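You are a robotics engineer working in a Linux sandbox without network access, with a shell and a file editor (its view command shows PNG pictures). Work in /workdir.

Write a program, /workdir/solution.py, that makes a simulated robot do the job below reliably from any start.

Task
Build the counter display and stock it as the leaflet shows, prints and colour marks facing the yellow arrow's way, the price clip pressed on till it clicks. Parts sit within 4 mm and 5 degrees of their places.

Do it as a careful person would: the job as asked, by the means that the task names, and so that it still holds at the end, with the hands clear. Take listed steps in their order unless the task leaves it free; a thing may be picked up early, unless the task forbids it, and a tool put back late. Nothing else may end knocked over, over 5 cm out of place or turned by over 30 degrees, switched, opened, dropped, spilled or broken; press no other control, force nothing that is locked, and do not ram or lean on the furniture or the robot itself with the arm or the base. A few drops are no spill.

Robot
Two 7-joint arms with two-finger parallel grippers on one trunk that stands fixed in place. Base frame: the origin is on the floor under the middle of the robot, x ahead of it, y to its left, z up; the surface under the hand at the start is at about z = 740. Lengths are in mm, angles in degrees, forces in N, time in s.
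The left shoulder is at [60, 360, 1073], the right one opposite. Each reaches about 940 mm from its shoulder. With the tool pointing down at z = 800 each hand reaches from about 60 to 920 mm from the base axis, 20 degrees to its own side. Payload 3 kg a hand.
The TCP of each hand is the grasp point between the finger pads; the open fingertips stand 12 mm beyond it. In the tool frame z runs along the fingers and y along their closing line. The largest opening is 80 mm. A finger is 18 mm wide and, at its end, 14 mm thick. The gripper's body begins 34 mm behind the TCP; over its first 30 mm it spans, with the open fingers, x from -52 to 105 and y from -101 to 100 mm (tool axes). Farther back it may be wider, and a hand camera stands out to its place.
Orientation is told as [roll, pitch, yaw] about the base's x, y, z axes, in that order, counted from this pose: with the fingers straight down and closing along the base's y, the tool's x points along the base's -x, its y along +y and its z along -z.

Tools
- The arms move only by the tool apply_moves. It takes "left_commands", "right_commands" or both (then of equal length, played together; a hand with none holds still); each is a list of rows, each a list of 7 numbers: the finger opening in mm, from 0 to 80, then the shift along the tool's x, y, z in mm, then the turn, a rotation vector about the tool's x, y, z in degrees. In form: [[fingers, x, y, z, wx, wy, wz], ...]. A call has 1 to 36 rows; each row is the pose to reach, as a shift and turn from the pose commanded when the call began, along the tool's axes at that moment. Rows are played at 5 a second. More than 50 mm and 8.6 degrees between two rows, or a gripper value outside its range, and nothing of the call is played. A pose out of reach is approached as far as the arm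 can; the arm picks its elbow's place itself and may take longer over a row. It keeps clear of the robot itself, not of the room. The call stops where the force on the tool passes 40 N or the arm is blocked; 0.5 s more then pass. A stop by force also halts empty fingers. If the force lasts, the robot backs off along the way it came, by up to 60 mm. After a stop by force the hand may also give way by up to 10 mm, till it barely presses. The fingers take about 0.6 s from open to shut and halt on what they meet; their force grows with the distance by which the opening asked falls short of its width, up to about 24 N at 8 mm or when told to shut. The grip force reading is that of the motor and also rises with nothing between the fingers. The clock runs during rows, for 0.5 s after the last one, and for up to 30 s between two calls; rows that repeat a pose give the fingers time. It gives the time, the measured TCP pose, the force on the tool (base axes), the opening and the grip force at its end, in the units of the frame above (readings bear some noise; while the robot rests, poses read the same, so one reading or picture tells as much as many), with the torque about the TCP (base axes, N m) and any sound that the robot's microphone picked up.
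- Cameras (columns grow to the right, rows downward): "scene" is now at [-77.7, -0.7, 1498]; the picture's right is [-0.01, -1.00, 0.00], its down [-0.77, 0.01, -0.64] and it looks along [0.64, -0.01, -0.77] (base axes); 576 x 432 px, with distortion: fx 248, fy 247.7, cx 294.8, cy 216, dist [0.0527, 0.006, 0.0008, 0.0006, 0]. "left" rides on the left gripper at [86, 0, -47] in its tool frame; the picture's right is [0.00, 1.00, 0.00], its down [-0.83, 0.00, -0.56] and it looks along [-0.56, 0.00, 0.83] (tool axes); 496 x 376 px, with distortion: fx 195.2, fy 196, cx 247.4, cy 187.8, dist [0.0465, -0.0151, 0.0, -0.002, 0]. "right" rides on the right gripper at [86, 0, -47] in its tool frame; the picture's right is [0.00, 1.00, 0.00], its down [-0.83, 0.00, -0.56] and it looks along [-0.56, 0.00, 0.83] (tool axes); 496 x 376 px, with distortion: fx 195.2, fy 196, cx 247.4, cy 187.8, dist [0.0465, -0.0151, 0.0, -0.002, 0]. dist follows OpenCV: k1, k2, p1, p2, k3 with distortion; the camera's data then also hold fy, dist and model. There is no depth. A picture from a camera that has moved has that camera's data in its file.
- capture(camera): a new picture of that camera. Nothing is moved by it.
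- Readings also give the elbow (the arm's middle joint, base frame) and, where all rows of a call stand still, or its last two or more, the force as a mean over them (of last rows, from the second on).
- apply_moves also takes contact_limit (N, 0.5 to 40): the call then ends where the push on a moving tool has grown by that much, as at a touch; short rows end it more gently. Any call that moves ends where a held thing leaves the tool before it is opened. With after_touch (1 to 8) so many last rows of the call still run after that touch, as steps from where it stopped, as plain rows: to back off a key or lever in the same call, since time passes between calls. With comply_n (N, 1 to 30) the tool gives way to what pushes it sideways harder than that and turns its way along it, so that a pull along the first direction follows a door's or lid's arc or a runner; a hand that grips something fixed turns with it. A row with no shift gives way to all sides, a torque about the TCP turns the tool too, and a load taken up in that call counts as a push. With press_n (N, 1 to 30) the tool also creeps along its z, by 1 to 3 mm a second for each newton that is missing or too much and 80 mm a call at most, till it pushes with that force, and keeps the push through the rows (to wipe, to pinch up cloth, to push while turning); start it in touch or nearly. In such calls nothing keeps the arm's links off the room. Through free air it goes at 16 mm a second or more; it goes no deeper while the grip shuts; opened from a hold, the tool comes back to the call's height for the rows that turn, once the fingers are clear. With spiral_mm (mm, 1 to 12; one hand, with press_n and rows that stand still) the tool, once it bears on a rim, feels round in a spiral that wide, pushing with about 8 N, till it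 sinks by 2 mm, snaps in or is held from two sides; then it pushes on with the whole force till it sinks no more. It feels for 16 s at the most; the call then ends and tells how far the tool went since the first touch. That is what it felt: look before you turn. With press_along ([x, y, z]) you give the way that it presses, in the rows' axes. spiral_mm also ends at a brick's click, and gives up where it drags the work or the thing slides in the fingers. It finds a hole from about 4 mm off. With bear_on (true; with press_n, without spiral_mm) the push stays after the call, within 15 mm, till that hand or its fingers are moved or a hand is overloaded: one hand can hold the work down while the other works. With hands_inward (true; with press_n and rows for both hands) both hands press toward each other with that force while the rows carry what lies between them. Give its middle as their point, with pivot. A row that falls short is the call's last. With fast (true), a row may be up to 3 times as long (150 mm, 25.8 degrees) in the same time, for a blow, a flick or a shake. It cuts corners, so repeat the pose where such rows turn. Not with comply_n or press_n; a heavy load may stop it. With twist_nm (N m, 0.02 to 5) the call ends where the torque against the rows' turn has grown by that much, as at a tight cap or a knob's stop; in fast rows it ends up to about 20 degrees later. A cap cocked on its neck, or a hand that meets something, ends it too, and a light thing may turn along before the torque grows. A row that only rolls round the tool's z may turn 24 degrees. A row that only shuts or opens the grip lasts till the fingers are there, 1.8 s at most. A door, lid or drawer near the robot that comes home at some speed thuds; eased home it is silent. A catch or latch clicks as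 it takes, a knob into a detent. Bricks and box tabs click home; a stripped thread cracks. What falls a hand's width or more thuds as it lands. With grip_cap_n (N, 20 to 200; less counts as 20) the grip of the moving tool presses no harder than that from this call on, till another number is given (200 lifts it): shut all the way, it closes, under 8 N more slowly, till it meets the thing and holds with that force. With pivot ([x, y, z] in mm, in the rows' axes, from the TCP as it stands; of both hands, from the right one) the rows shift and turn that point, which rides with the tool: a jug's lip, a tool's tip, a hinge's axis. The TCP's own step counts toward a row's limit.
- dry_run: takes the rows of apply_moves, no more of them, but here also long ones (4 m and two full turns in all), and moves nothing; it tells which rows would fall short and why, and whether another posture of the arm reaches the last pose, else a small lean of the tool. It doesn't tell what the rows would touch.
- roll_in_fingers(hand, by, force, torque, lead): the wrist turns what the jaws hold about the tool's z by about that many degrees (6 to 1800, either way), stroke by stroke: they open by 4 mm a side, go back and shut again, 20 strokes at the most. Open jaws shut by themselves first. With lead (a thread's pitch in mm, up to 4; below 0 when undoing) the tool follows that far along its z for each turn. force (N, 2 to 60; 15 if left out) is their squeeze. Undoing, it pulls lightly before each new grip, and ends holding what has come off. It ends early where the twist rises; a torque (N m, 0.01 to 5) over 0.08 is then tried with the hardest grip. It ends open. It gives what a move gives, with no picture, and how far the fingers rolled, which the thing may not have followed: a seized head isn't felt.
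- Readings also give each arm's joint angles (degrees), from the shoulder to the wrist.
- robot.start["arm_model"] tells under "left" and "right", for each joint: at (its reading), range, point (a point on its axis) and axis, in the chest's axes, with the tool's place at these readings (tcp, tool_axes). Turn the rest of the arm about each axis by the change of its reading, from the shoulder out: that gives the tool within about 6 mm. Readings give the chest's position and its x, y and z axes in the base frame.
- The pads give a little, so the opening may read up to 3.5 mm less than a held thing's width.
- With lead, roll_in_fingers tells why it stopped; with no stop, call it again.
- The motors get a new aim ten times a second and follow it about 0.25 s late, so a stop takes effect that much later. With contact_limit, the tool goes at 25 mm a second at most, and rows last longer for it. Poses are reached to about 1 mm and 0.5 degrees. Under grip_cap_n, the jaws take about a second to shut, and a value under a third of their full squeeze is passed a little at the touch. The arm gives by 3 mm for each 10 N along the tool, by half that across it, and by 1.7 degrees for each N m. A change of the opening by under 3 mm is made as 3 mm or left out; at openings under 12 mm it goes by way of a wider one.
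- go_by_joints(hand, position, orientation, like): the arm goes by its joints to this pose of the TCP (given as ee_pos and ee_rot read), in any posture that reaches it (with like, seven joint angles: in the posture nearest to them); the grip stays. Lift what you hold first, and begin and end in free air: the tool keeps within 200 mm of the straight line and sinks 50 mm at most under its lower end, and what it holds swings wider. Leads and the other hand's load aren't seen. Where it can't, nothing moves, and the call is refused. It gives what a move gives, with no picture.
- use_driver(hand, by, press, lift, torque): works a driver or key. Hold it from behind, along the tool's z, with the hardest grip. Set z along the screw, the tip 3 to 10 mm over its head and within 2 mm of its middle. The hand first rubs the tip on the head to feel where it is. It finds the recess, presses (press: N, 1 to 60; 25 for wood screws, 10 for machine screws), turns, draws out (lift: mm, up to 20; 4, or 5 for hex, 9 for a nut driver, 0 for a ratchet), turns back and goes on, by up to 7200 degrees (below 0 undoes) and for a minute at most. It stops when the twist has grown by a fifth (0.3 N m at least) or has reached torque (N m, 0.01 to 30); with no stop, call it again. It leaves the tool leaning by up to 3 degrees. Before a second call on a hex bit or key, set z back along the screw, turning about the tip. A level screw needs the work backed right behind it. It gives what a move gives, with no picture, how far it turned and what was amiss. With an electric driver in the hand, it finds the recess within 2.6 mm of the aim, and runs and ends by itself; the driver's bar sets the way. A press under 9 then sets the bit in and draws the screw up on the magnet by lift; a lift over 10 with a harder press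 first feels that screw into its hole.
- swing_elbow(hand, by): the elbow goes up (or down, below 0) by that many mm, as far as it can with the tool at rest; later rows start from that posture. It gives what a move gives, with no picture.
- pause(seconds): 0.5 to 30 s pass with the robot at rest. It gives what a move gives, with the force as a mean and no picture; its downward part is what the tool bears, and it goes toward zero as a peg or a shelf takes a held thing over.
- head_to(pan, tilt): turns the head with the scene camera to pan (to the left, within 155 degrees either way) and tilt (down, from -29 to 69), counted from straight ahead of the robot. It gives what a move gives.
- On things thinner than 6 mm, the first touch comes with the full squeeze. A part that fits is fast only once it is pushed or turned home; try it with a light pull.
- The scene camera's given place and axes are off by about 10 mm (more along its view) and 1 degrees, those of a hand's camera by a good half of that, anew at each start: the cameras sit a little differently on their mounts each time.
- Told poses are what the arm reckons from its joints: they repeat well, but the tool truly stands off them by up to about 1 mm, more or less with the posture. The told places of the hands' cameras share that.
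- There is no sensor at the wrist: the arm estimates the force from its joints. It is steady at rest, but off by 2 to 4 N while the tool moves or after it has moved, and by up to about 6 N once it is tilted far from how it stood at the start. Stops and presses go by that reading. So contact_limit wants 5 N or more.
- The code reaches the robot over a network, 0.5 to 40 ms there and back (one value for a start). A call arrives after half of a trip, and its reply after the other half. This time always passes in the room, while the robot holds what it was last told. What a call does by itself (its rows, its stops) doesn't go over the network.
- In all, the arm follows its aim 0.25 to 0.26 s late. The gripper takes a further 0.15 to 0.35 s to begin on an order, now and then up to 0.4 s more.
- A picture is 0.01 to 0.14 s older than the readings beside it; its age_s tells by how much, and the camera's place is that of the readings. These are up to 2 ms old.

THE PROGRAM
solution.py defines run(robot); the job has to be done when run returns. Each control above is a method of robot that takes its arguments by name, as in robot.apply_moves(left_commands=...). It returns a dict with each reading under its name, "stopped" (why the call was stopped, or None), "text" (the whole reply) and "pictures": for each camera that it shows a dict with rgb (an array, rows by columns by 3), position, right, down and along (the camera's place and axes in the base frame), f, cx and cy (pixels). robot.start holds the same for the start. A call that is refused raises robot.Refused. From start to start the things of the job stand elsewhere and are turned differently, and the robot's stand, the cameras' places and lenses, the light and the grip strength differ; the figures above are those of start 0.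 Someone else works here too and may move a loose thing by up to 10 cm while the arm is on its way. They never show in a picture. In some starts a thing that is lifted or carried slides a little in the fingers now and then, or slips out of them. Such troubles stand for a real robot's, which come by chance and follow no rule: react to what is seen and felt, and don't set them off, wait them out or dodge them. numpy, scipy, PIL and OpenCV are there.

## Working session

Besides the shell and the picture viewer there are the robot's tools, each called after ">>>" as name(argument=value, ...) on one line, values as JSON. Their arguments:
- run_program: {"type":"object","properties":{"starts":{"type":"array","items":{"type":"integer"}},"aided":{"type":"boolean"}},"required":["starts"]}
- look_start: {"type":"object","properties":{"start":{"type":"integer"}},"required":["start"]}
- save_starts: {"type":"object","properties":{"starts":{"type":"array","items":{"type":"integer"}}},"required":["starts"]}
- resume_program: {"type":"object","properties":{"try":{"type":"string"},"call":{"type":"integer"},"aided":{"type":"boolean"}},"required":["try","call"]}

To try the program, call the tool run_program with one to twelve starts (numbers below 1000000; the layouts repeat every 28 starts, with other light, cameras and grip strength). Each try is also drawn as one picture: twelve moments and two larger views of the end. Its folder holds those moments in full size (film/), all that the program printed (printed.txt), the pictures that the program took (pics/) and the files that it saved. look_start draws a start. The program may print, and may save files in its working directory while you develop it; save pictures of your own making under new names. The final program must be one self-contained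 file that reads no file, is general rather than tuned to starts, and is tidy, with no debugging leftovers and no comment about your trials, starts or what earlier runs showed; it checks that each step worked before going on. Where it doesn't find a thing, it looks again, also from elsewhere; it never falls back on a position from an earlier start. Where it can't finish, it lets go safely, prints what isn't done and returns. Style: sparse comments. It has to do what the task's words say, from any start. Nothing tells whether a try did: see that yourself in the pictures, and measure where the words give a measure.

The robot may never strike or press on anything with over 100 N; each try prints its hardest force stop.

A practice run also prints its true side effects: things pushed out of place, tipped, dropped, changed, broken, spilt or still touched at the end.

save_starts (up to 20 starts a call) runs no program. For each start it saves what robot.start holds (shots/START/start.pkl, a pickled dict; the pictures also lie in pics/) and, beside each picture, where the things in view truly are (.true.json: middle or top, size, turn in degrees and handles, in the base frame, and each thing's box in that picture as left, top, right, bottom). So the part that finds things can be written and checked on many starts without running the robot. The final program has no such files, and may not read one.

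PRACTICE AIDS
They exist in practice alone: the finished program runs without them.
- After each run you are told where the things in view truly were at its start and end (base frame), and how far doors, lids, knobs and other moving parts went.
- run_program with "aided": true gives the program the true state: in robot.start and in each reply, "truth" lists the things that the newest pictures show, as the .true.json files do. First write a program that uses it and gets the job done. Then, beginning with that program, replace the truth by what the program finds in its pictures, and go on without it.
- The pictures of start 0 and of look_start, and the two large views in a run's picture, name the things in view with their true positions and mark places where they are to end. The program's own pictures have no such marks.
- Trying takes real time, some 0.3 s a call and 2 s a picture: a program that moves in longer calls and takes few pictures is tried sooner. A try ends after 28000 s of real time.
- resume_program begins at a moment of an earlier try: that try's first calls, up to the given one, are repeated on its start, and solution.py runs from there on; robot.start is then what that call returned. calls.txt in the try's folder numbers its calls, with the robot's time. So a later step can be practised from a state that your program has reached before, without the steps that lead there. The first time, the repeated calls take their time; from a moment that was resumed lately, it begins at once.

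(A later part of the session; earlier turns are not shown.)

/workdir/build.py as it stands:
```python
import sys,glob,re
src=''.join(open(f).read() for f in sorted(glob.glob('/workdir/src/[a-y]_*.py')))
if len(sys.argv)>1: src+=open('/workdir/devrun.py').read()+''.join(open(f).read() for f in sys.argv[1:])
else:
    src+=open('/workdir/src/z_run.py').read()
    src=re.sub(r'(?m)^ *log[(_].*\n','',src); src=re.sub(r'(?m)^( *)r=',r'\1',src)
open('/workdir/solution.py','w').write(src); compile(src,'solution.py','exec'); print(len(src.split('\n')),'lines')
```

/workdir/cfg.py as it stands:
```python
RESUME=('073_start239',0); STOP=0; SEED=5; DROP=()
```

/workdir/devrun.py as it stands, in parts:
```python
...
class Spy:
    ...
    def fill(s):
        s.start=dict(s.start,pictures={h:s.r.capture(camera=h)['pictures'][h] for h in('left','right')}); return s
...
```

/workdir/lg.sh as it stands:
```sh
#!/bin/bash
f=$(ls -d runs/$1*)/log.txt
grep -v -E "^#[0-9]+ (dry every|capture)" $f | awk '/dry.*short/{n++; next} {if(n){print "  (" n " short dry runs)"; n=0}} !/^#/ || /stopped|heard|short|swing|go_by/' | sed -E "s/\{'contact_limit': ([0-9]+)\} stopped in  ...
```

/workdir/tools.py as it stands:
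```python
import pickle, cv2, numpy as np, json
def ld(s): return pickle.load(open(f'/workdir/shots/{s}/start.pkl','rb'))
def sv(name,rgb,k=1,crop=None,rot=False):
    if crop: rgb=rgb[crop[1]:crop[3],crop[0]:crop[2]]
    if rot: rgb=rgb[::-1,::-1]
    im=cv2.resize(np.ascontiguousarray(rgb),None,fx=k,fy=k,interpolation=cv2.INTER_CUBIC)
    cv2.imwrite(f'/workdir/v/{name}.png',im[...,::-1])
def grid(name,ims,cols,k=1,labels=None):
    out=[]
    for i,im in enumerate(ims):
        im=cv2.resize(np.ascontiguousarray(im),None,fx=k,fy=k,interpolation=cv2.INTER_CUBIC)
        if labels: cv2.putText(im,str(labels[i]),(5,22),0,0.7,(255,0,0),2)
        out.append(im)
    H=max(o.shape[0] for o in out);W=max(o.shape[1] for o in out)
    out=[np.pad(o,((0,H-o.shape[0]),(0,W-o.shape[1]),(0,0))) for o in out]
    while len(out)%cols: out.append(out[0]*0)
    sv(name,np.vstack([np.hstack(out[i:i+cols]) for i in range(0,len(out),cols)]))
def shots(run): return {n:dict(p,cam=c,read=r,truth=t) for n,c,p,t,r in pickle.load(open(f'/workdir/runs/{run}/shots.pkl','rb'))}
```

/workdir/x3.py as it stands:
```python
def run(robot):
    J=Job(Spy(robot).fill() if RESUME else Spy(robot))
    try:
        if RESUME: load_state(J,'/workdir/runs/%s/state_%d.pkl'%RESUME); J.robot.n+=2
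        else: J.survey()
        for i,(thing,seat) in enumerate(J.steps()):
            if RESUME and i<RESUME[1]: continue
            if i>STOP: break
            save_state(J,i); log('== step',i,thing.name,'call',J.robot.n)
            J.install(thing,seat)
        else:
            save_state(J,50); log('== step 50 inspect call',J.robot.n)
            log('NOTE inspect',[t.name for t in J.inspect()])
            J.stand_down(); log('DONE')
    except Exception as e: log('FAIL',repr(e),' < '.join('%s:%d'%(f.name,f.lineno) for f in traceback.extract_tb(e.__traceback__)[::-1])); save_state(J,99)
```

```bash
cd /workdir; cat fp.py; ls runs/076_start305/pics/*.png | sed 's/.*\///' | head -50 | tr '\n' ' '; sed -n 50,175p runs/076_start305/calls.txt | awk '{printf "%s:%s:%s ", $1,$2,substr($4,1,5)}'; grep -n "log(" solution.py | cut -c1-120
```

```text
"""python fp.py RUN_startN cols k name... : grid of a run's saved pictures"""
import sys,cv2,glob
from tools import grid
run,cols,k,*names=sys.argv[1:]
fs=[glob.glob(f'runs/{run}/pics/{n}*.png')[0] for n in names]
grid('a',[cv2.imread(f)[::-1,::-1,::-1] for f in fs],int(cols),float(k),labels=[f.split('/')[-1][:-4] for f in fs])
000_left.png 000_right.png 000_scene.png 005_left.png 009_right.png 012_left.png 016_left.png 022_left.png 026_left.png 031_left.png 034_left.png 040_right.png 044_right.png 047_right.png 052_right.png 055_right.png 059_right.png 066_right.png 086_left.png 099_right.png 1007_right.png 1008_left.png 100_left.png 1010_right.png 1011_left.png 1013_right.png 1014_left.png 102_right.png 103_left.png 1043_right.png 1044_left.png 1046_right.png 1047_left.png 1049_right.png 1050_left.png 106_right.png 107_left.png 1084_right.png 1087_right.png 1097_right.png 1098_left.png 1100_right.png 1101_left.png 1103_right.png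 1104_left.png 1132_right.png 1133_left.png 1135_right.png 1136_left.png 1138_right.png 50:69.1:captu 51:99.2:dry_r 52:101.1:apply 53:101.1:dry_r 54:105.9:apply 55:105.9:captu 56:107.0:apply 57:110.6:apply 58:111.9:apply 59:116.8:apply 60:117.8:apply 61:119.1:apply 62:120.5:apply 63:121.6:apply 64:121.8:dry_r 65:126.1:apply 66:127.4:apply 67:127.5:dry_r 68:129.0:apply 69:129.1:dry_r 70:134.2:apply 71:134.2:captu 72:135.1:apply 73:139.1:apply 74:140.4:apply 75:141.7:apply 76:141.8:dry_r 77:146.3:apply 78:147.2:dry_r 79:152.5:apply 80:154.1:apply 81:155.8:apply 82:155.8:captu 83:155.9:captu 84:158.2:apply 85:158.2:captu 86:158.3:captu 87:160.6:apply 88:160.6:captu 89:160.7:captu 90:165.4:dry_r 91:170.5:apply 92:171.9:apply 93:171.9:dry_r 94:174.2:apply 95:175.1:dry_r 96:180.4:apply 97:181.2:apply 98:183.7:apply 99:185.0:apply 100:186.9:apply 101:187.9:apply 102:188.8:apply 103:189.7:apply 104:190.7:apply 105:191.6:apply 106:192.5:apply 107:193.4:apply 108:194.4:apply 109:195.3:apply 110:196.2:apply 111:197.2:apply 112:198.1:apply 113:199.0:apply 114:199.9:apply 115:200.9:apply 116:201.8:apply 117:202.7:apply 118:203.7:apply 119:204.6:apply 120:205.5:apply 121:206.4:apply 122:208.0:apply 123:208.0:captu 124:208.1:captu 125:210.1:apply 126:210.1:captu 127:210.2:captu 128:212.2:apply 129:212.2:captu 130:212.2:captu 131:214.4:apply 132:215.1:apply 133:217.6:apply 134:219.0:apply 135:220.9:apply 136:221.8:apply 137:222.8:apply 138:223.7:apply 139:224.6:apply 140:225.5:apply 141:226.5:apply 142:227.4:apply 143:228.3:apply 144:229.2:apply 145:230.2:apply 146:231.1:apply 147:232.0:apply 148:233.0:apply 149:233.9:apply 150:234.8:apply 151:235.8:apply 152:236.7:apply 153:237.6:apply 154:238.6:apply 155:239.5:apply 156:240.4:apply 157:241.9:apply 158:242.0:captu 159:242.0:captu 160:248.1:apply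 161:248.1:captu 162:248.1:captu 163:255.3:apply 164:255.3:captu 165:255.4:captu 166:262.6:apply 167:263.4:apply 168:265.9:apply 169:267.4:apply 170:269.4:apply 171:270.3:apply 172:271.2:apply 173:272.2:apply 174:273.1:apply 175:274.0:apply 472:        tint = np.log(seen / table)
599:    ratio = np.log((np.maximum(seen, 0) + 15) / (np.maximum(expected, 0) + 15))
767:    return np.log(np.maximum(colours, 0) + 15).astype(np.float32)
```

View /workdir/runs/076_start305/film.png

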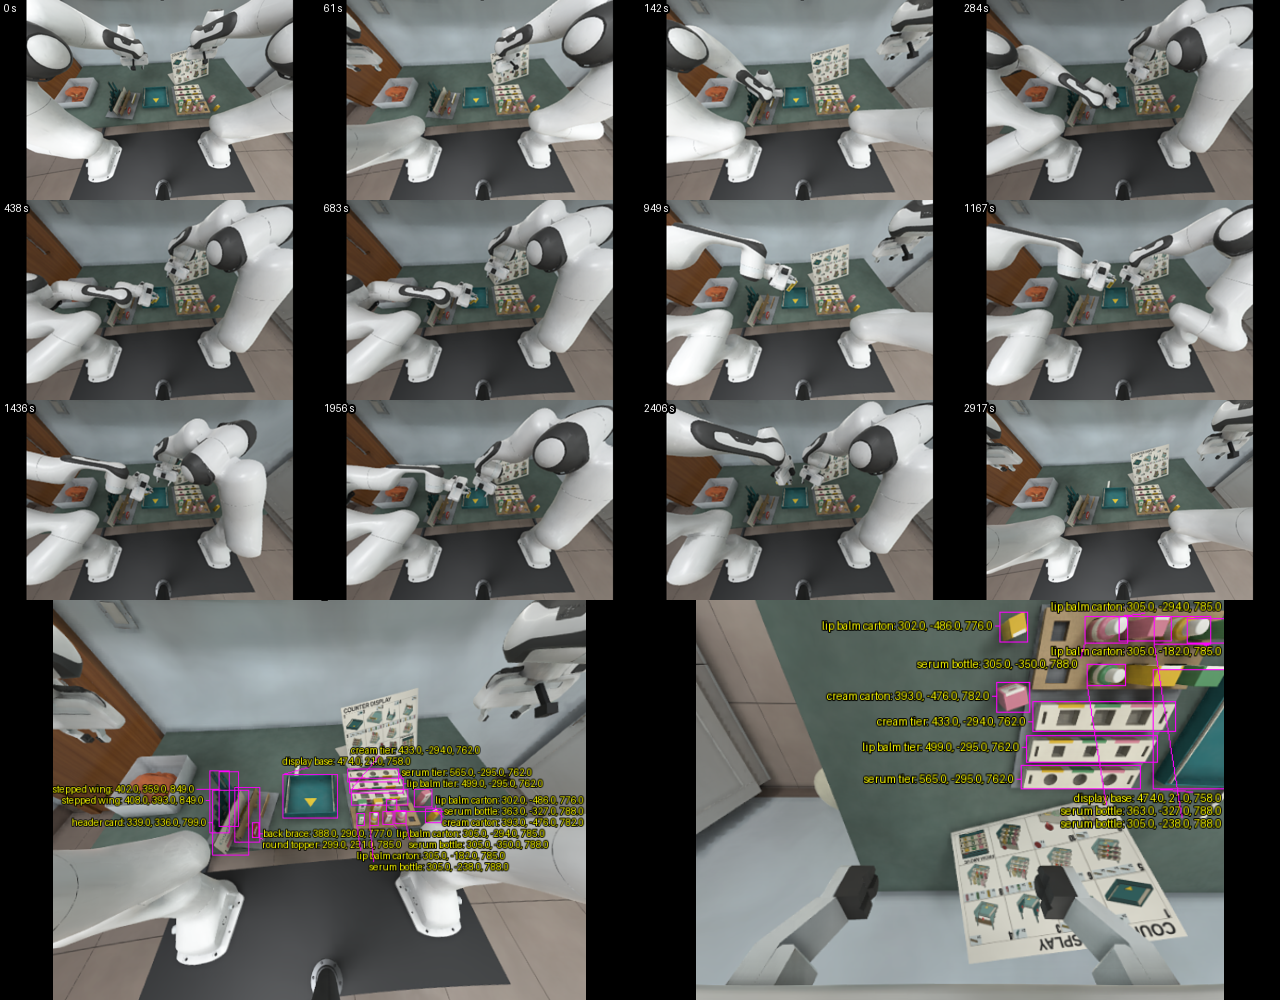

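```bash
cd /workdir && ls runs/076_start305/pics/*.png | sed 's/.*\///' | sort -n | sed -n 17,32p | tr '\n' ' '; python fp.py 076_start305 3 0.95 086_ 099_ 100_ 102_ 103_ 106_; ls runs/076_start305 | head
```

```text
059_right.png 066_right.png 086_left.png 099_right.png 100_left.png 102_right.png 103_left.png 106_right.png 107_left.png 145_right.png 146_left.png 148_right.png 149_left.png 152_right.png 153_left.png 183_right.png calls.txt
film
film.png
pics
printed.txt
solution.py
```

View /workdir/v/a.png

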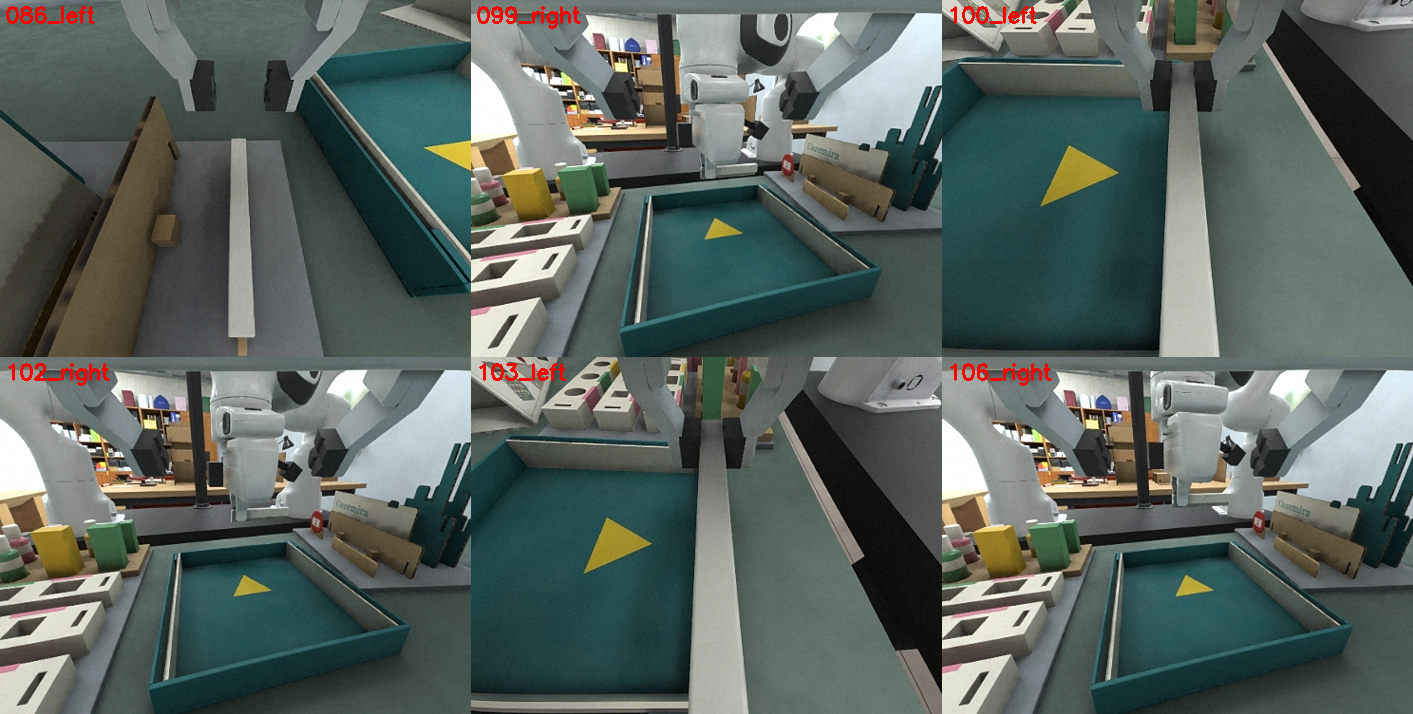

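```bash
cd /workdir && echo "RESUME=None; STOP=0; SEED=5; DROP=(); RETRIES=RETRIES[:2]; MOST_TROUBLES=1" > cfg.py && python build.py cfg.py devstate.py x3.py; grep -n "def find_clip" -A22 src/g_survey.py; grep -n "IN_RACK" -A4 src/g_survey.py | head -12; head -3 runs/076_start305/calls.txt
```

```text
2962 lines
313:    def find_clip(self, views):
314-        """It hangs on the rack's fin or lies near by, where it may lean on something."""
315-        clip, on_fin = self.clip, self.rack.pose @ ON_FIN
316-        if not self.find(clip, self.evidence(views, on_fin[:3, 3]), (self.rack.middle, 350), [on_fin]):
317-            return
318-        if clip.pose[2, 2] > 0.9:
319-            self.put(clip, clip.pose, self.rack, IN_RACK['clip'])
320-        else:
321-            self.forget(clip)
322-            self.find(clip, self.evidence(views, clip.middle), (clip.middle, 100), self.landings(clip), True)
323-
324-    def find_goods(self, views):
325-        evidence = self.evidence(views, apply(self.tray.pose, [70, -100, 40]))
326-        goods = [self.part[f'{colour} {kind}'] for kind in ('cream', 'serum', 'lip balm') for colour in POCKETS]
327-        for thing in goods * 2:
328-            if thing not in self.things:
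329-                holes = [thing.at(self.tray.pose @ frame(x, y)) for x, y in HOLES]
330-                hole = max(holes, key=lambda trial: sum(e.gain(trial)[0] for e in evidence))
331-                self.find(thing, evidence, guesses=[hole.pose])
332-
333-    def evidence(self, views, place, count=3):
334-        """What the views that best show a place have to tell."""
335-        def remoteness(view):
7:IN_RACK = {'brace': (2, 0.5, 0, 1, 0, 0.3), 'header': (2, 0.5, 0, 1, 0, 0.3), 'near wing': (0.5, 2, 0, 0, 1, 0.3),
8-           'far wing': (0.5, 2, 0, 0, 1, 0.3), 'topper': (2, 0.7, 0.4, 1.5, 1.5, 1), 'clip': (3, 0.5, 0.4, 1.5, 0, 0.4)}
9-ON_FIN = frame(55, -90, 29.5)
10-HOLES = [(x, -70) for x in (-99, -33, 33, 99)] + [(x, -128) for x in (-112, -56, 0, 56, 112)]
11-ANYWHERE = (np.array([520.0, 0.0]), 800.0)
--
225:                self.put(part, thing.pose @ pose, *((thing, IN_RACK[part.name]) if thing is self.rack else ()))
226-        self.bench.pose = frame(*self.tray.pose[:2, 3] - [228, 0], TABLE)
227-        self.table = ConvexHull(np.maximum(self.table.points, [self.tray.pose[0, 3] - 208, -np.inf]))
228-        for view in views:
229-            view.table = self.table
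--
1 1.4 s apply_moves
2 2.5 s apply_moves
3 2.5 s dry_run
```

>>> resume_program(try="076_start305", call=0)

```text
refused: call: 1 to 2464 in that try
```

```bash
cd /workdir && ./lg.sh 077_start305 190 | grep -v "turns\|tumbled" | tail -50
```

```text
ls: cannot access 'runs/077_start305*': No such file or directory
grep: /log.txt: No such file or directory
```

```bash
cd /workdir && cat devrun.py | head -50; cat xr.py | head -20
```

```text
# ---- dev wrapper
import warnings; warnings.filterwarnings('ignore','Gimbal')
import pickle as _pk, time as _tm
np.set_printoptions(precision=1,suppress=True,linewidth=200)
_LOG=open('log.txt','a')
def log(*a): print(*a,file=_LOG,flush=True)
def pstr(P):
    r=Rotation.from_matrix(P[:3,:3]).as_euler('xyz',degrees=True)
    return '(%.1f %.1f %.1f | %.1f %.1f %.1f)'%(*P[:3,3],r[2],r[1],r[0])
class Spy:
    def __init__(s,r): s.r=r; s.start=r.start; s.Refused=r.Refused; s.n=0; s.last=r.start; s.np=0
    def fill(s):
        s.start=dict(s.start,pictures={h:s.r.capture(camera=h)['pictures'][h] for h in('left','right')}); return s
    def __getattr__(s,name):
        f=getattr(s.r,name)
        def g(**kw):
            t=_tm.time(); o=f(**kw); s.n+=1
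            if name=='capture':
                p=dict(o['pictures'][kw['camera']]); p['rgb']=np.array(p['rgb']); p['cam']=kw['camera']; p['truth']=o.get('truth')
                p['read']={k:v for k,v in s.last.items() if k not in('pictures','text','truth')}
                _pk.dump(p,open('p%03d.pkl'%s.np,'wb')); log('#%d capture %s -> p%03d'%(s.n,kw['camera'],s.np)); s.np+=1
            elif name=='dry_run': log('#%d dry'%s.n,o['text'][:150].replace('\n',' '))
            else:
                s.last=o; h=kw.get('hand') or ('left' if 'left_commands' in kw else 'right')
                snd=[l for l in o['text'].split('\n') if l.startswith('heard')]
                log('#%d %s %s t%.0f n%d'%(s.n,name[:5],h[0],o['time'],len(kw.get(h+'_commands',[]))),o[h+'_ee_pos'],o[h+'_ee_rot'][::-1],'w',o[h+'_grip_width'],'F',o[h+'_wrist_force'],{k:v for k,v in kw.items() if 'commands' not in k and k not in('position','orientation','like')} or '',(o['stopped'] or '')[:STOPLEN],*snd)
            return o
        return g
STOPLEN=90
_inst=Job.install
def _inst2(J,thing,seat):
    s=SHIFT.pop(thing.name,None)
    if s:
        M=J.rack.pose@frame(s[0],s[1],0,s[2])@inv(J.rack.pose); log('NOTE true rack',pstr(J.rack.pose))
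        for t in J.with_contents(J.rack): t.pose=M@t.pose
    r=_inst(J,thing,seat); log('NOTE rack now',pstr(J.rack.pose)); return r
Job.install=_inst2
```

```bash
cd /workdir && cat > xs.py <<'E'

_Spy=Spy
def Spy(r): return _Spy(r).fill()
E
echo "RESUME=None; STOP=0; SEED=5; DROP=(); SHIFT={}; RETRIES=RETRIES[:2]; MOST_TROUBLES=1" > cfg.py; grep -n "SHIFT" *.py | head -5; python build.py cfg.py devstate.py xs.py x3.py; grep -n "def __init__" -A14 src/f_cell.py src/g_survey.py | grep -n "start" 
```

```text
cfg.py:1:RESUME=None; STOP=0; SEED=5; DROP=(); SHIFT={}; RETRIES=RETRIES[:2]; MOST_TROUBLES=1
xb.py:3:    s=SHIFT.pop(arm.held.name,None)
xr.py:3:    s=SHIFT.pop(thing.name,None)
2965 lines
11:src/f_cell.py-22-        self.left, self.right = self.arms = [Arm(name, robot.start) for name in ('left', 'right')]
22:src/f_cell.py-33-        self.sounds += [line for line in reply['text'].split('\n') if line.startswith('heard')]
```

>>> resume_program(try="076_start305", call=1)

```text
start 305: the program ran to its end; ended at 160 s after 98 calls; force stops 0; side effects: none; picture: runs/077_start305/film.png
truly, at the start (base frame, mm): display base middle [481.0, 16.0, 758.0], turned -91.0 degrees; stepped wing middle [449.0, 384.0, 849.0], turned -101.0 degrees; stepped wing middle [443.0, 351.0, 849.0], turned -101.0 degrees; back brace middle [429.0, 282.0, 777.0], turned -11.0 degrees; header card middle [436.0, 317.0, 799.0], turned -11.0 degrees; round topper middle [340.0, 243.0, 785.0], turned -11.0 degrees; lip balm tier middle [499.0, -295.0, 762.0], turned -90.0 degrees; lip balm carton middle [305.0, -294.0, 785.0], turned -90.0 degrees; lip balm carton middle [305.0, -182.0, 785.0], turned -90.0 degrees; lip balm carton middle [302.0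, -486.0, 776.0], turned 111.0 degrees; serum tier middle [565.0, -295.0, 762.0], turned -90.0 degrees; serum bottle middle [305.0, -350.0, 788.0], turned -90.0 degrees; serum bottle middle [363.0, -327.0, 788.0], turned -90.0 degrees; serum bottle middle [305.0, -238.0, 788.0], turned -90.0 degrees; cream tier middle [433.0, -294.0, 762.0], turned -90.0 degrees; cream carton middle [393.0, -476.0, 782.0], turned -71.0 degrees
truly, at the end (base frame, mm): display base middle [484.0, 15.0, 758.0], turned -91.0 degrees; stepped wing middle [449.0, 385.0, 849.0], turned -101.0 degrees; stepped wing middle [443.0, 350.0, 849.0], turned -101.0 degrees; back brace middle [429.0, 282.0, 777.0], turned -11.0 degrees; header card middle [338.0, 339.0, 799.0], turned -11.0 degrees; round topper middle [340.0, 243.0, 785.0], turned -11.0 degrees; lip balm tier middle [499.0, -295.0, 762.0], turned -90.0 degrees; lip balm carton middle [305.0, -294.0, 785.0], turned -90.0 degrees; lip balm carton middle [305.0, -182.0, 785.0], turned -90.0 degrees; lip balm carton middle [302.0, -486.0, 776.0], turned 111.0 degrees; serum tier middle [565.0, -295.0, 762.0], turned -90.0 degrees; serum bottle middle [305.0, -350.0, 788.0], turned -90.0 degrees; serum bottle middle [363.0, -327.0, 788.0], turned -90.0 degrees; serum bottle middle [305.0, -238.0, 788.0], turned -90.0 degrees; cream tier middle [433.0, -294.0, 762.0], turned -90.0 degrees; cream carton middle [393.0, -476.0, 782.0], turned -71.0 degrees
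```

```bash
cd /workdir && ./lg.sh 077_start305 190 | grep -v "turns\|tumbled" | tail -50
```

```text
leaflet 0.62 0.72 (689.3 -397.8 745.0 | -72.0 0.0 -30.7)
mount left [ 2.6 -1.5 -2.6 -0.2 -0. -0.7 -0.6 -2.2 0.6] 1.0
mount right [ 2.4 1.9 -7.1 0.6 -0. 0.5 0.6 -0.8 -1.1] 0.9
 search cream tier [(9854, 0.75), (9846, 0.75), (6387, 0.62), (6386, 0.62)]
 found cream tier 9855 0.54 0.75 (433.1 -294.3 749.0 | -90.9 0.0 0.0) 
 search lip balm tier [(8665, 0.71), (8664, 0.71), (4821, 0.56), (4810, 0.56)]
 found lip balm tier 8666 0.56 0.71 (565.0 -296.5 749.0 | -90.9 0.0 0.0) 
 search serum tier [(7263, 0.67), (7260, 0.67), (4203, 0.51), (4201, 0.51)]
 found serum tier 7263 0.56 0.67 (498.9 -295.4 749.0 | -90.9 0.0 0.0) 
mount left [ 2.6 -1.9 -2.6 -0.3 -0.1 -0.3] [-0. -0.4 -0. -0.1 -0.1 0.4]
mount right [ 2. 2.7 -7.6 0.7 0. -0.1] [-0.3 0.8 -0.5 0.1 0.1 -0.6]
mount left [ 2.6 -1.8 -2.6 -0.3 -0.1 -0.3] [ 0. 0. -0. 0. -0. 0.]
mount right [ 2. 2.7 -7.6 0.7 0. -0.1] [-0. 0. -0. 0. 0. 0.]
tray 0.76 base 0.61 rack 0.59 brace 0.63 header 0.64 near wing 0.53 far wing 0.68 topper 0.67 cream tier 0.78 lip balm tier 0.75 serum tier 0.73 (481.2 15.4 740.0 | -91.2 0.0 0.0)
 kinds [9413, 6432, 6719]
 kinds [5407, 6732, 7555]
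 kinds [4628, 7574, 6091]
 search clip [(2970, 0.88), (1140, 0.67), (835, 0.53)]
 found clip 2970 0.59 0.88 (473.0 217.1 778.5 | -11.0 0.0 0.0) 
 search pink cream [(4356, 0.8), (4355, 0.8), (2166, 0.56), (2152, 0.56)]
 found pink cream 4356 0.81 0.80 (392.4 -476.3 740.0 | -71.5 0.0 0.0) 
 search green cream [(2578, 0.73), (2567, 0.72), (1006, 0.46), (1001, 0.46)]
 found green cream 2579 0.57 0.73 (363.0 -195.1 749.0 | -90.7 0.0 0.0) 
 search yellow cream [(1553, 0.61), (1546, 0.6), (483, 0.38), (482, 0.37)]
 found yellow cream 1553 0.47 0.61 (362.6 -260.9 749.0 | -90.0 0.0 0.0) 
 search pink serum [(1316, 0.7), (1297, 0.69)]
 found pink serum 1317 0.43 0.70 (304.1 -349.4 749.0 | -59.4 0.0 0.0) 
 search green serum [(1456, 0.71), (1451, 0.7)]
 found green serum 1456 0.51 0.71 (362.2 -326.9 749.0 | -158.8 0.0 0.0) 
 search yellow serum [(685, 0.57), (87, 0.2)]
 found yellow serum 685 0.13 0.57 (304.6 -237.5 749.0 | -91.7 0.0 0.0) 
 search pink lip balm [(1264, 0.74), (1253, 0.73), (835, 0.58), (834, 0.58)]
 found pink lip balm 1265 0.58 0.74 (304.5 -293.5 749.0 | -90.3 0.0 0.0) 
 search green lip balm [(1716, 0.82), (1694, 0.82), (1164, 0.66), (1135, 0.65)]
 found green lip balm 1717 0.51 0.82 (305.0 -181.7 749.0 | -90.9 0.0 0.0) 
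 search yellow lip balm [(1852, 0.65), (1847, 0.65), (628, 0.45), (627, 0.45)]
 found yellow lip balm 1852 0.51 0.65 (301.6 -485.3 740.0 | 110.9 0.0 0.0) 
== step 0 clip call 50
 plan header right 8.6 (-20.0 0.0 92.0 | 180.0 0.0 0.0) of 265
 recheck header 0.55 [-0.7 -0.4 -0. 0.7 0. -0.4]
 plan clip left 1.5 (0.0 0.0 -2.0 | 0.0 0.0 0.0) of 12
 recheck clip 0.87 [-0.1 0.5 -0.1 -0.8 -0. -0. ]
 held still 1.06 0.30 0.77 slid 1.02 0.30 0.78 [ 0.3 -0. -0.2 0.5 0.1 0.2]
 sight clip [ 0.3 -0. -0.3 0.5 0.1 0.2] clip 0.77/155 base 0.57/1208
 cross 0.54
#87 apply l t151 n7 [374.0, 17.6, 779.0] [-91.5, -0.3, 0.6] w 10.1 F [-1.4, 0.9, 0.8] cl8 STOP row 6
 lowered clip left 2.3
#91 apply l t155 n2 [374.4, 17.2, 777.6] [-91.4, -0.2, 0.5] w 10.1 F [-3.9, 4.5, 15.5] heard: snap
 placed clip 0.78/100
 sits clip [0.2 0.4 0.7 0. 0.2 0.1]
```

```bash
cd /workdir && sed -n '/^class Evidence/,/^class /p' src/d_search.py | head -90; sed -n '/^def crosswise/,/^def /p' src/*.py | head -20; cat t96.py | head -30; python -c "
import json;print(json.load(open('runs/076_start305/pics/086_left.json')))"
```

```text
class Evidence:
    """A view, and how far the things known so far account for its pixels."""

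    def __init__(self, view, known, stride=2):
        self.view, self.stride, self.eye = view, stride, view.pose[:3, 3]
        self.pixels = np.mgrid[0:view.size[0]:stride, 0:view.size[1]:stride].reshape(2, -1).T
        self.rows = len(range(0, view.size[1], stride))
        self.rays = view.rays(self.pixels)
        self.logs = logarithm(cv2.GaussianBlur(view.image, (0, 0), 0.7))
        self.seen = self.logs[self.pixels[:, 1], self.pixels[:, 0]]
        self.depth, owner, material, facing = cast(self.eye, self.rays, [*known, *view.hands])
        self.known = agreement(self.seen, logarithm(shade(material, facing)))
        self.known[(owner < 0) & ~within(view.table, self.eye + self.rays * self.depth[:, None])] = 0.6
        hands = (material == MATERIAL['hand']).reshape(-1, self.rows).astype(np.uint8)
        self.depth[cv2.dilate(hands, np.ones((5, 5))).ravel() > 0] = 0

    def gain(self, thing, keep=False):
        """How many more pixels are accounted for with this thing, and how many it covers."""
        index = np.flatnonzero(passes(self.eye, self.rays, thing.bounds))
        depth, owner, material, facing = cast(self.eye, self.rays[index], [thing])
        front = (owner == 0) & (depth < self.depth[index] + 0.5)
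        index = index[front]
        fits = agreement(self.seen[index], logarithm(shade(material[front], facing[front])))
        gained = float((fits - self.known[index]).sum())
        if keep:
            self.depth[index], self.known[index] = depth[front], fits
        return np.array([gained, len(index)]) * self.stride ** 2

    def cells(self, pixels):
        pixels = np.clip(np.rint(pixels), 0, self.view.size - 1).astype(int) // self.stride
        return pixels[..., 0] * self.rows + pixels[..., 1]

    def guess(self, shape, poses):
        """A quick gain for many poses of a shape."""
        points, areas, materials = surface(shape)
        turn = poses[:, :3, :3].transpose(0, 2, 1)
        points, areas = points @ turn + poses[:, None, :3, 3], areas @ turn
        to_eye = self.eye - points
        distance = np.linalg.norm(to_eye, axis=2)
        size = (areas * to_eye).sum(2) / distance ** 3 * self.view.focal.prod()
        pose, point = np.nonzero(size > 0)
        pixels = np.rint(self.view.project(points[pose, point])).astype(int)
        inside = self.view.inside(pixels, 0)
        pose, point, pixels = pose[inside], point[inside], pixels[inside]
        cell = self.cells(pixels)
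        areas = areas[pose, point]
        expected = logarithm(shade(materials[point], areas / np.linalg.norm(areas, axis=1)[:, None]))
        gain = agreement(self.logs[pixels[:, 1], pixels[:, 0]], expected) - self.known[cell] - 0.1
        return np.bincount(pose, gain * size[pose, point] * (distance[pose, point] < self.depth[cell] + 6), len(poses))


def table_outline(views):
    """The outline of the large patches of table top that some views show."""
    points = []
    for view in views:
        logs = logarithm(cv2.GaussianBlur(view.image, (0, 0), 1.5))
        bare = agreement(logs, logarithm(PALETTE[MATERIAL['table']])) > 0.7
        _, patch, stats, _ = cv2.connectedComponentsWithStats(
            cv2.morphologyEx(bare.astype(np.uint8), cv2.MORPH_OPEN, np.ones((5, 5))))
        sizes = stats[1:, cv2.CC_STAT_AREA]
        rays = view.rays(np.argwhere(np.r_[False, sizes > 0.15 * sizes.max(initial=0)][patch])[::7, ::-1])
        rays = rays[rays[:, 2] < -0.25]
        points.append(view.pose[:2, 3] + rays[:, :2] * (TABLE - view.pose[2, 3]) / rays[:, 2:])
    return ConvexHull(np.vstack(points))


def candidates(evidence, shape, keys, rests, floor, near, reach, tumbled=False):
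    """The likeliest poses of a shape within reach of a point, grown from stray pixels of its key materials.

    A state holds x, y, yaw, the number of a rest, and for a tumbled thing also lift, pitch and roll."""
    random = np.random.default_rng(1)
    points, _, materials = surface(shape)
    rests = np.array(lying(shape, (0, 0), (180, 0), *ON_SIDES) if tumbled else rests)
    heights = rests[:, 2] @ np.r_[shape.middle, 1]
    seeds, size = 14000 if tumbled else 1500, min(shape.radius, 90)

    def poses_of(states):
        rest = states[:, 3].astype(int)
        poses = np.tile(np.eye(4), (len(states), 1, 1))
        poses[:, :3, :3] = Rotation.from_euler('ZYX', states[:, [2, 5, 6]], degrees=True).as_matrix() @ rests[rest, :3, :3]
        poses[:, :3, 3] = (np.c_[states[:, :2], floor(states[:, :2]) + heights[rest] + states[:, 4]]
                           - poses[:, :3, :3] @ shape.middle)
        return poses

    def allowed(states):
        close = (np.hypot(*(states[:, :2] - near[:2]).T) < reach) & (states[:, 4] < 110)
        return close & within(evidence[0].view.table, states)

    def scores(states):
        batches = np.array_split(poses_of(states), 1 + len(states) // 2000)
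def crosswise(views, things, others):
    """The support of the edges that run along the first thing's x or along its y, whichever is less."""
    sets = [Edges(view, things, [t for t in others if t not in things], 2.5) for view in views]
    match = np.concatenate([(e.strength * np.exp(-0.5 * (e.place / 0.8) ** 2)).max(1, initial=0) for e in sets])
    runs = (np.vstack([e.along for e in sets]) @ things[0].pose[:3, :2]) ** 2
    return ((match @ runs + 10) / (runs.sum(0) + 20)).min()


def promising(jacobian, strength, tries):
from replay import *
run='068_start276'
J,P=final_survey(run)
J.base.pose=frame(402,-35,TABLE,-175.7)@frame(0,0,0) if False else J.base.pose
print(pstr(J.base.pose),pstr(J.header.pose))
for i,(t,s) in enumerate(J.steps()):
    if i>8: break
    J.put(t,s.goal(),s.hosts[0],s.play)
J.header.pose=J.rack.pose@frame(-100)
vs=[view_of(J,P[n]) for n in sorted(P) if 380<n<430]
parts=J.with_contents(J.base)
for r in ((14,6),(6,3)): sup=fit(vs,parts,J.freedoms(parts),J.things,r)
print(pstr(J.base.pose),J.base.middle,{t.name:round(float(s[0]),2) for t,s in sup.items()})
st=dict(bench=J.bench.pose,table=J.table,n=0,np=0,things=[(t.name,t.pose,t.host and t.host.name,t.play,t.sure,t.askew) for t in J.things],
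  arms=[(a.mount,a.camera,a.asked,a.aim,a.moves) for a in J.arms],last={},held=[],over=[(v.image,v.pose) for v in J.overviews])
pickle.dump(st,open(f'runs/{run}/state_9.pkl','wb'))
{'position': [388.8, 232.5, 872.6], 'right': [0.1972, 0.9802, 0.0163], 'down': [0.8079, -0.1718, 0.5638], 'along': [0.5553, -0.098, -0.8258], 'f': 195.2, 'cx': 247.4, 'cy': 187.8, 'fy': 196.0, 'dist': [0.0465, -0.0151, 0.0, -0.002, 0], 'model': 'radial', 'age_s': 0.113}
```

```bash
cd /workdir && cp final_try8.py solution.py && wc -l solution.py && diff -rq src src_bak11; ls src; wc -l src/*.py
```

```text
2878 solution.py
a_geom.py
b_models.py
c_vision.py
d_search.py
e_arm.py
f_cell.py
g_survey.py
h_plan.py
i_hands.py
j_job.py
z_run.py
   265 src/a_geom.py
   160 src/b_models.py
   290 src/c_vision.py
   188 src/d_search.py
   125 src/e_arm.py
   295 src/f_cell.py
   503 src/g_survey.py
   373 src/h_plan.py
   358 src/i_hands.py
   334 src/j_job.py
    15 src/z_run.py
  2906 total
```

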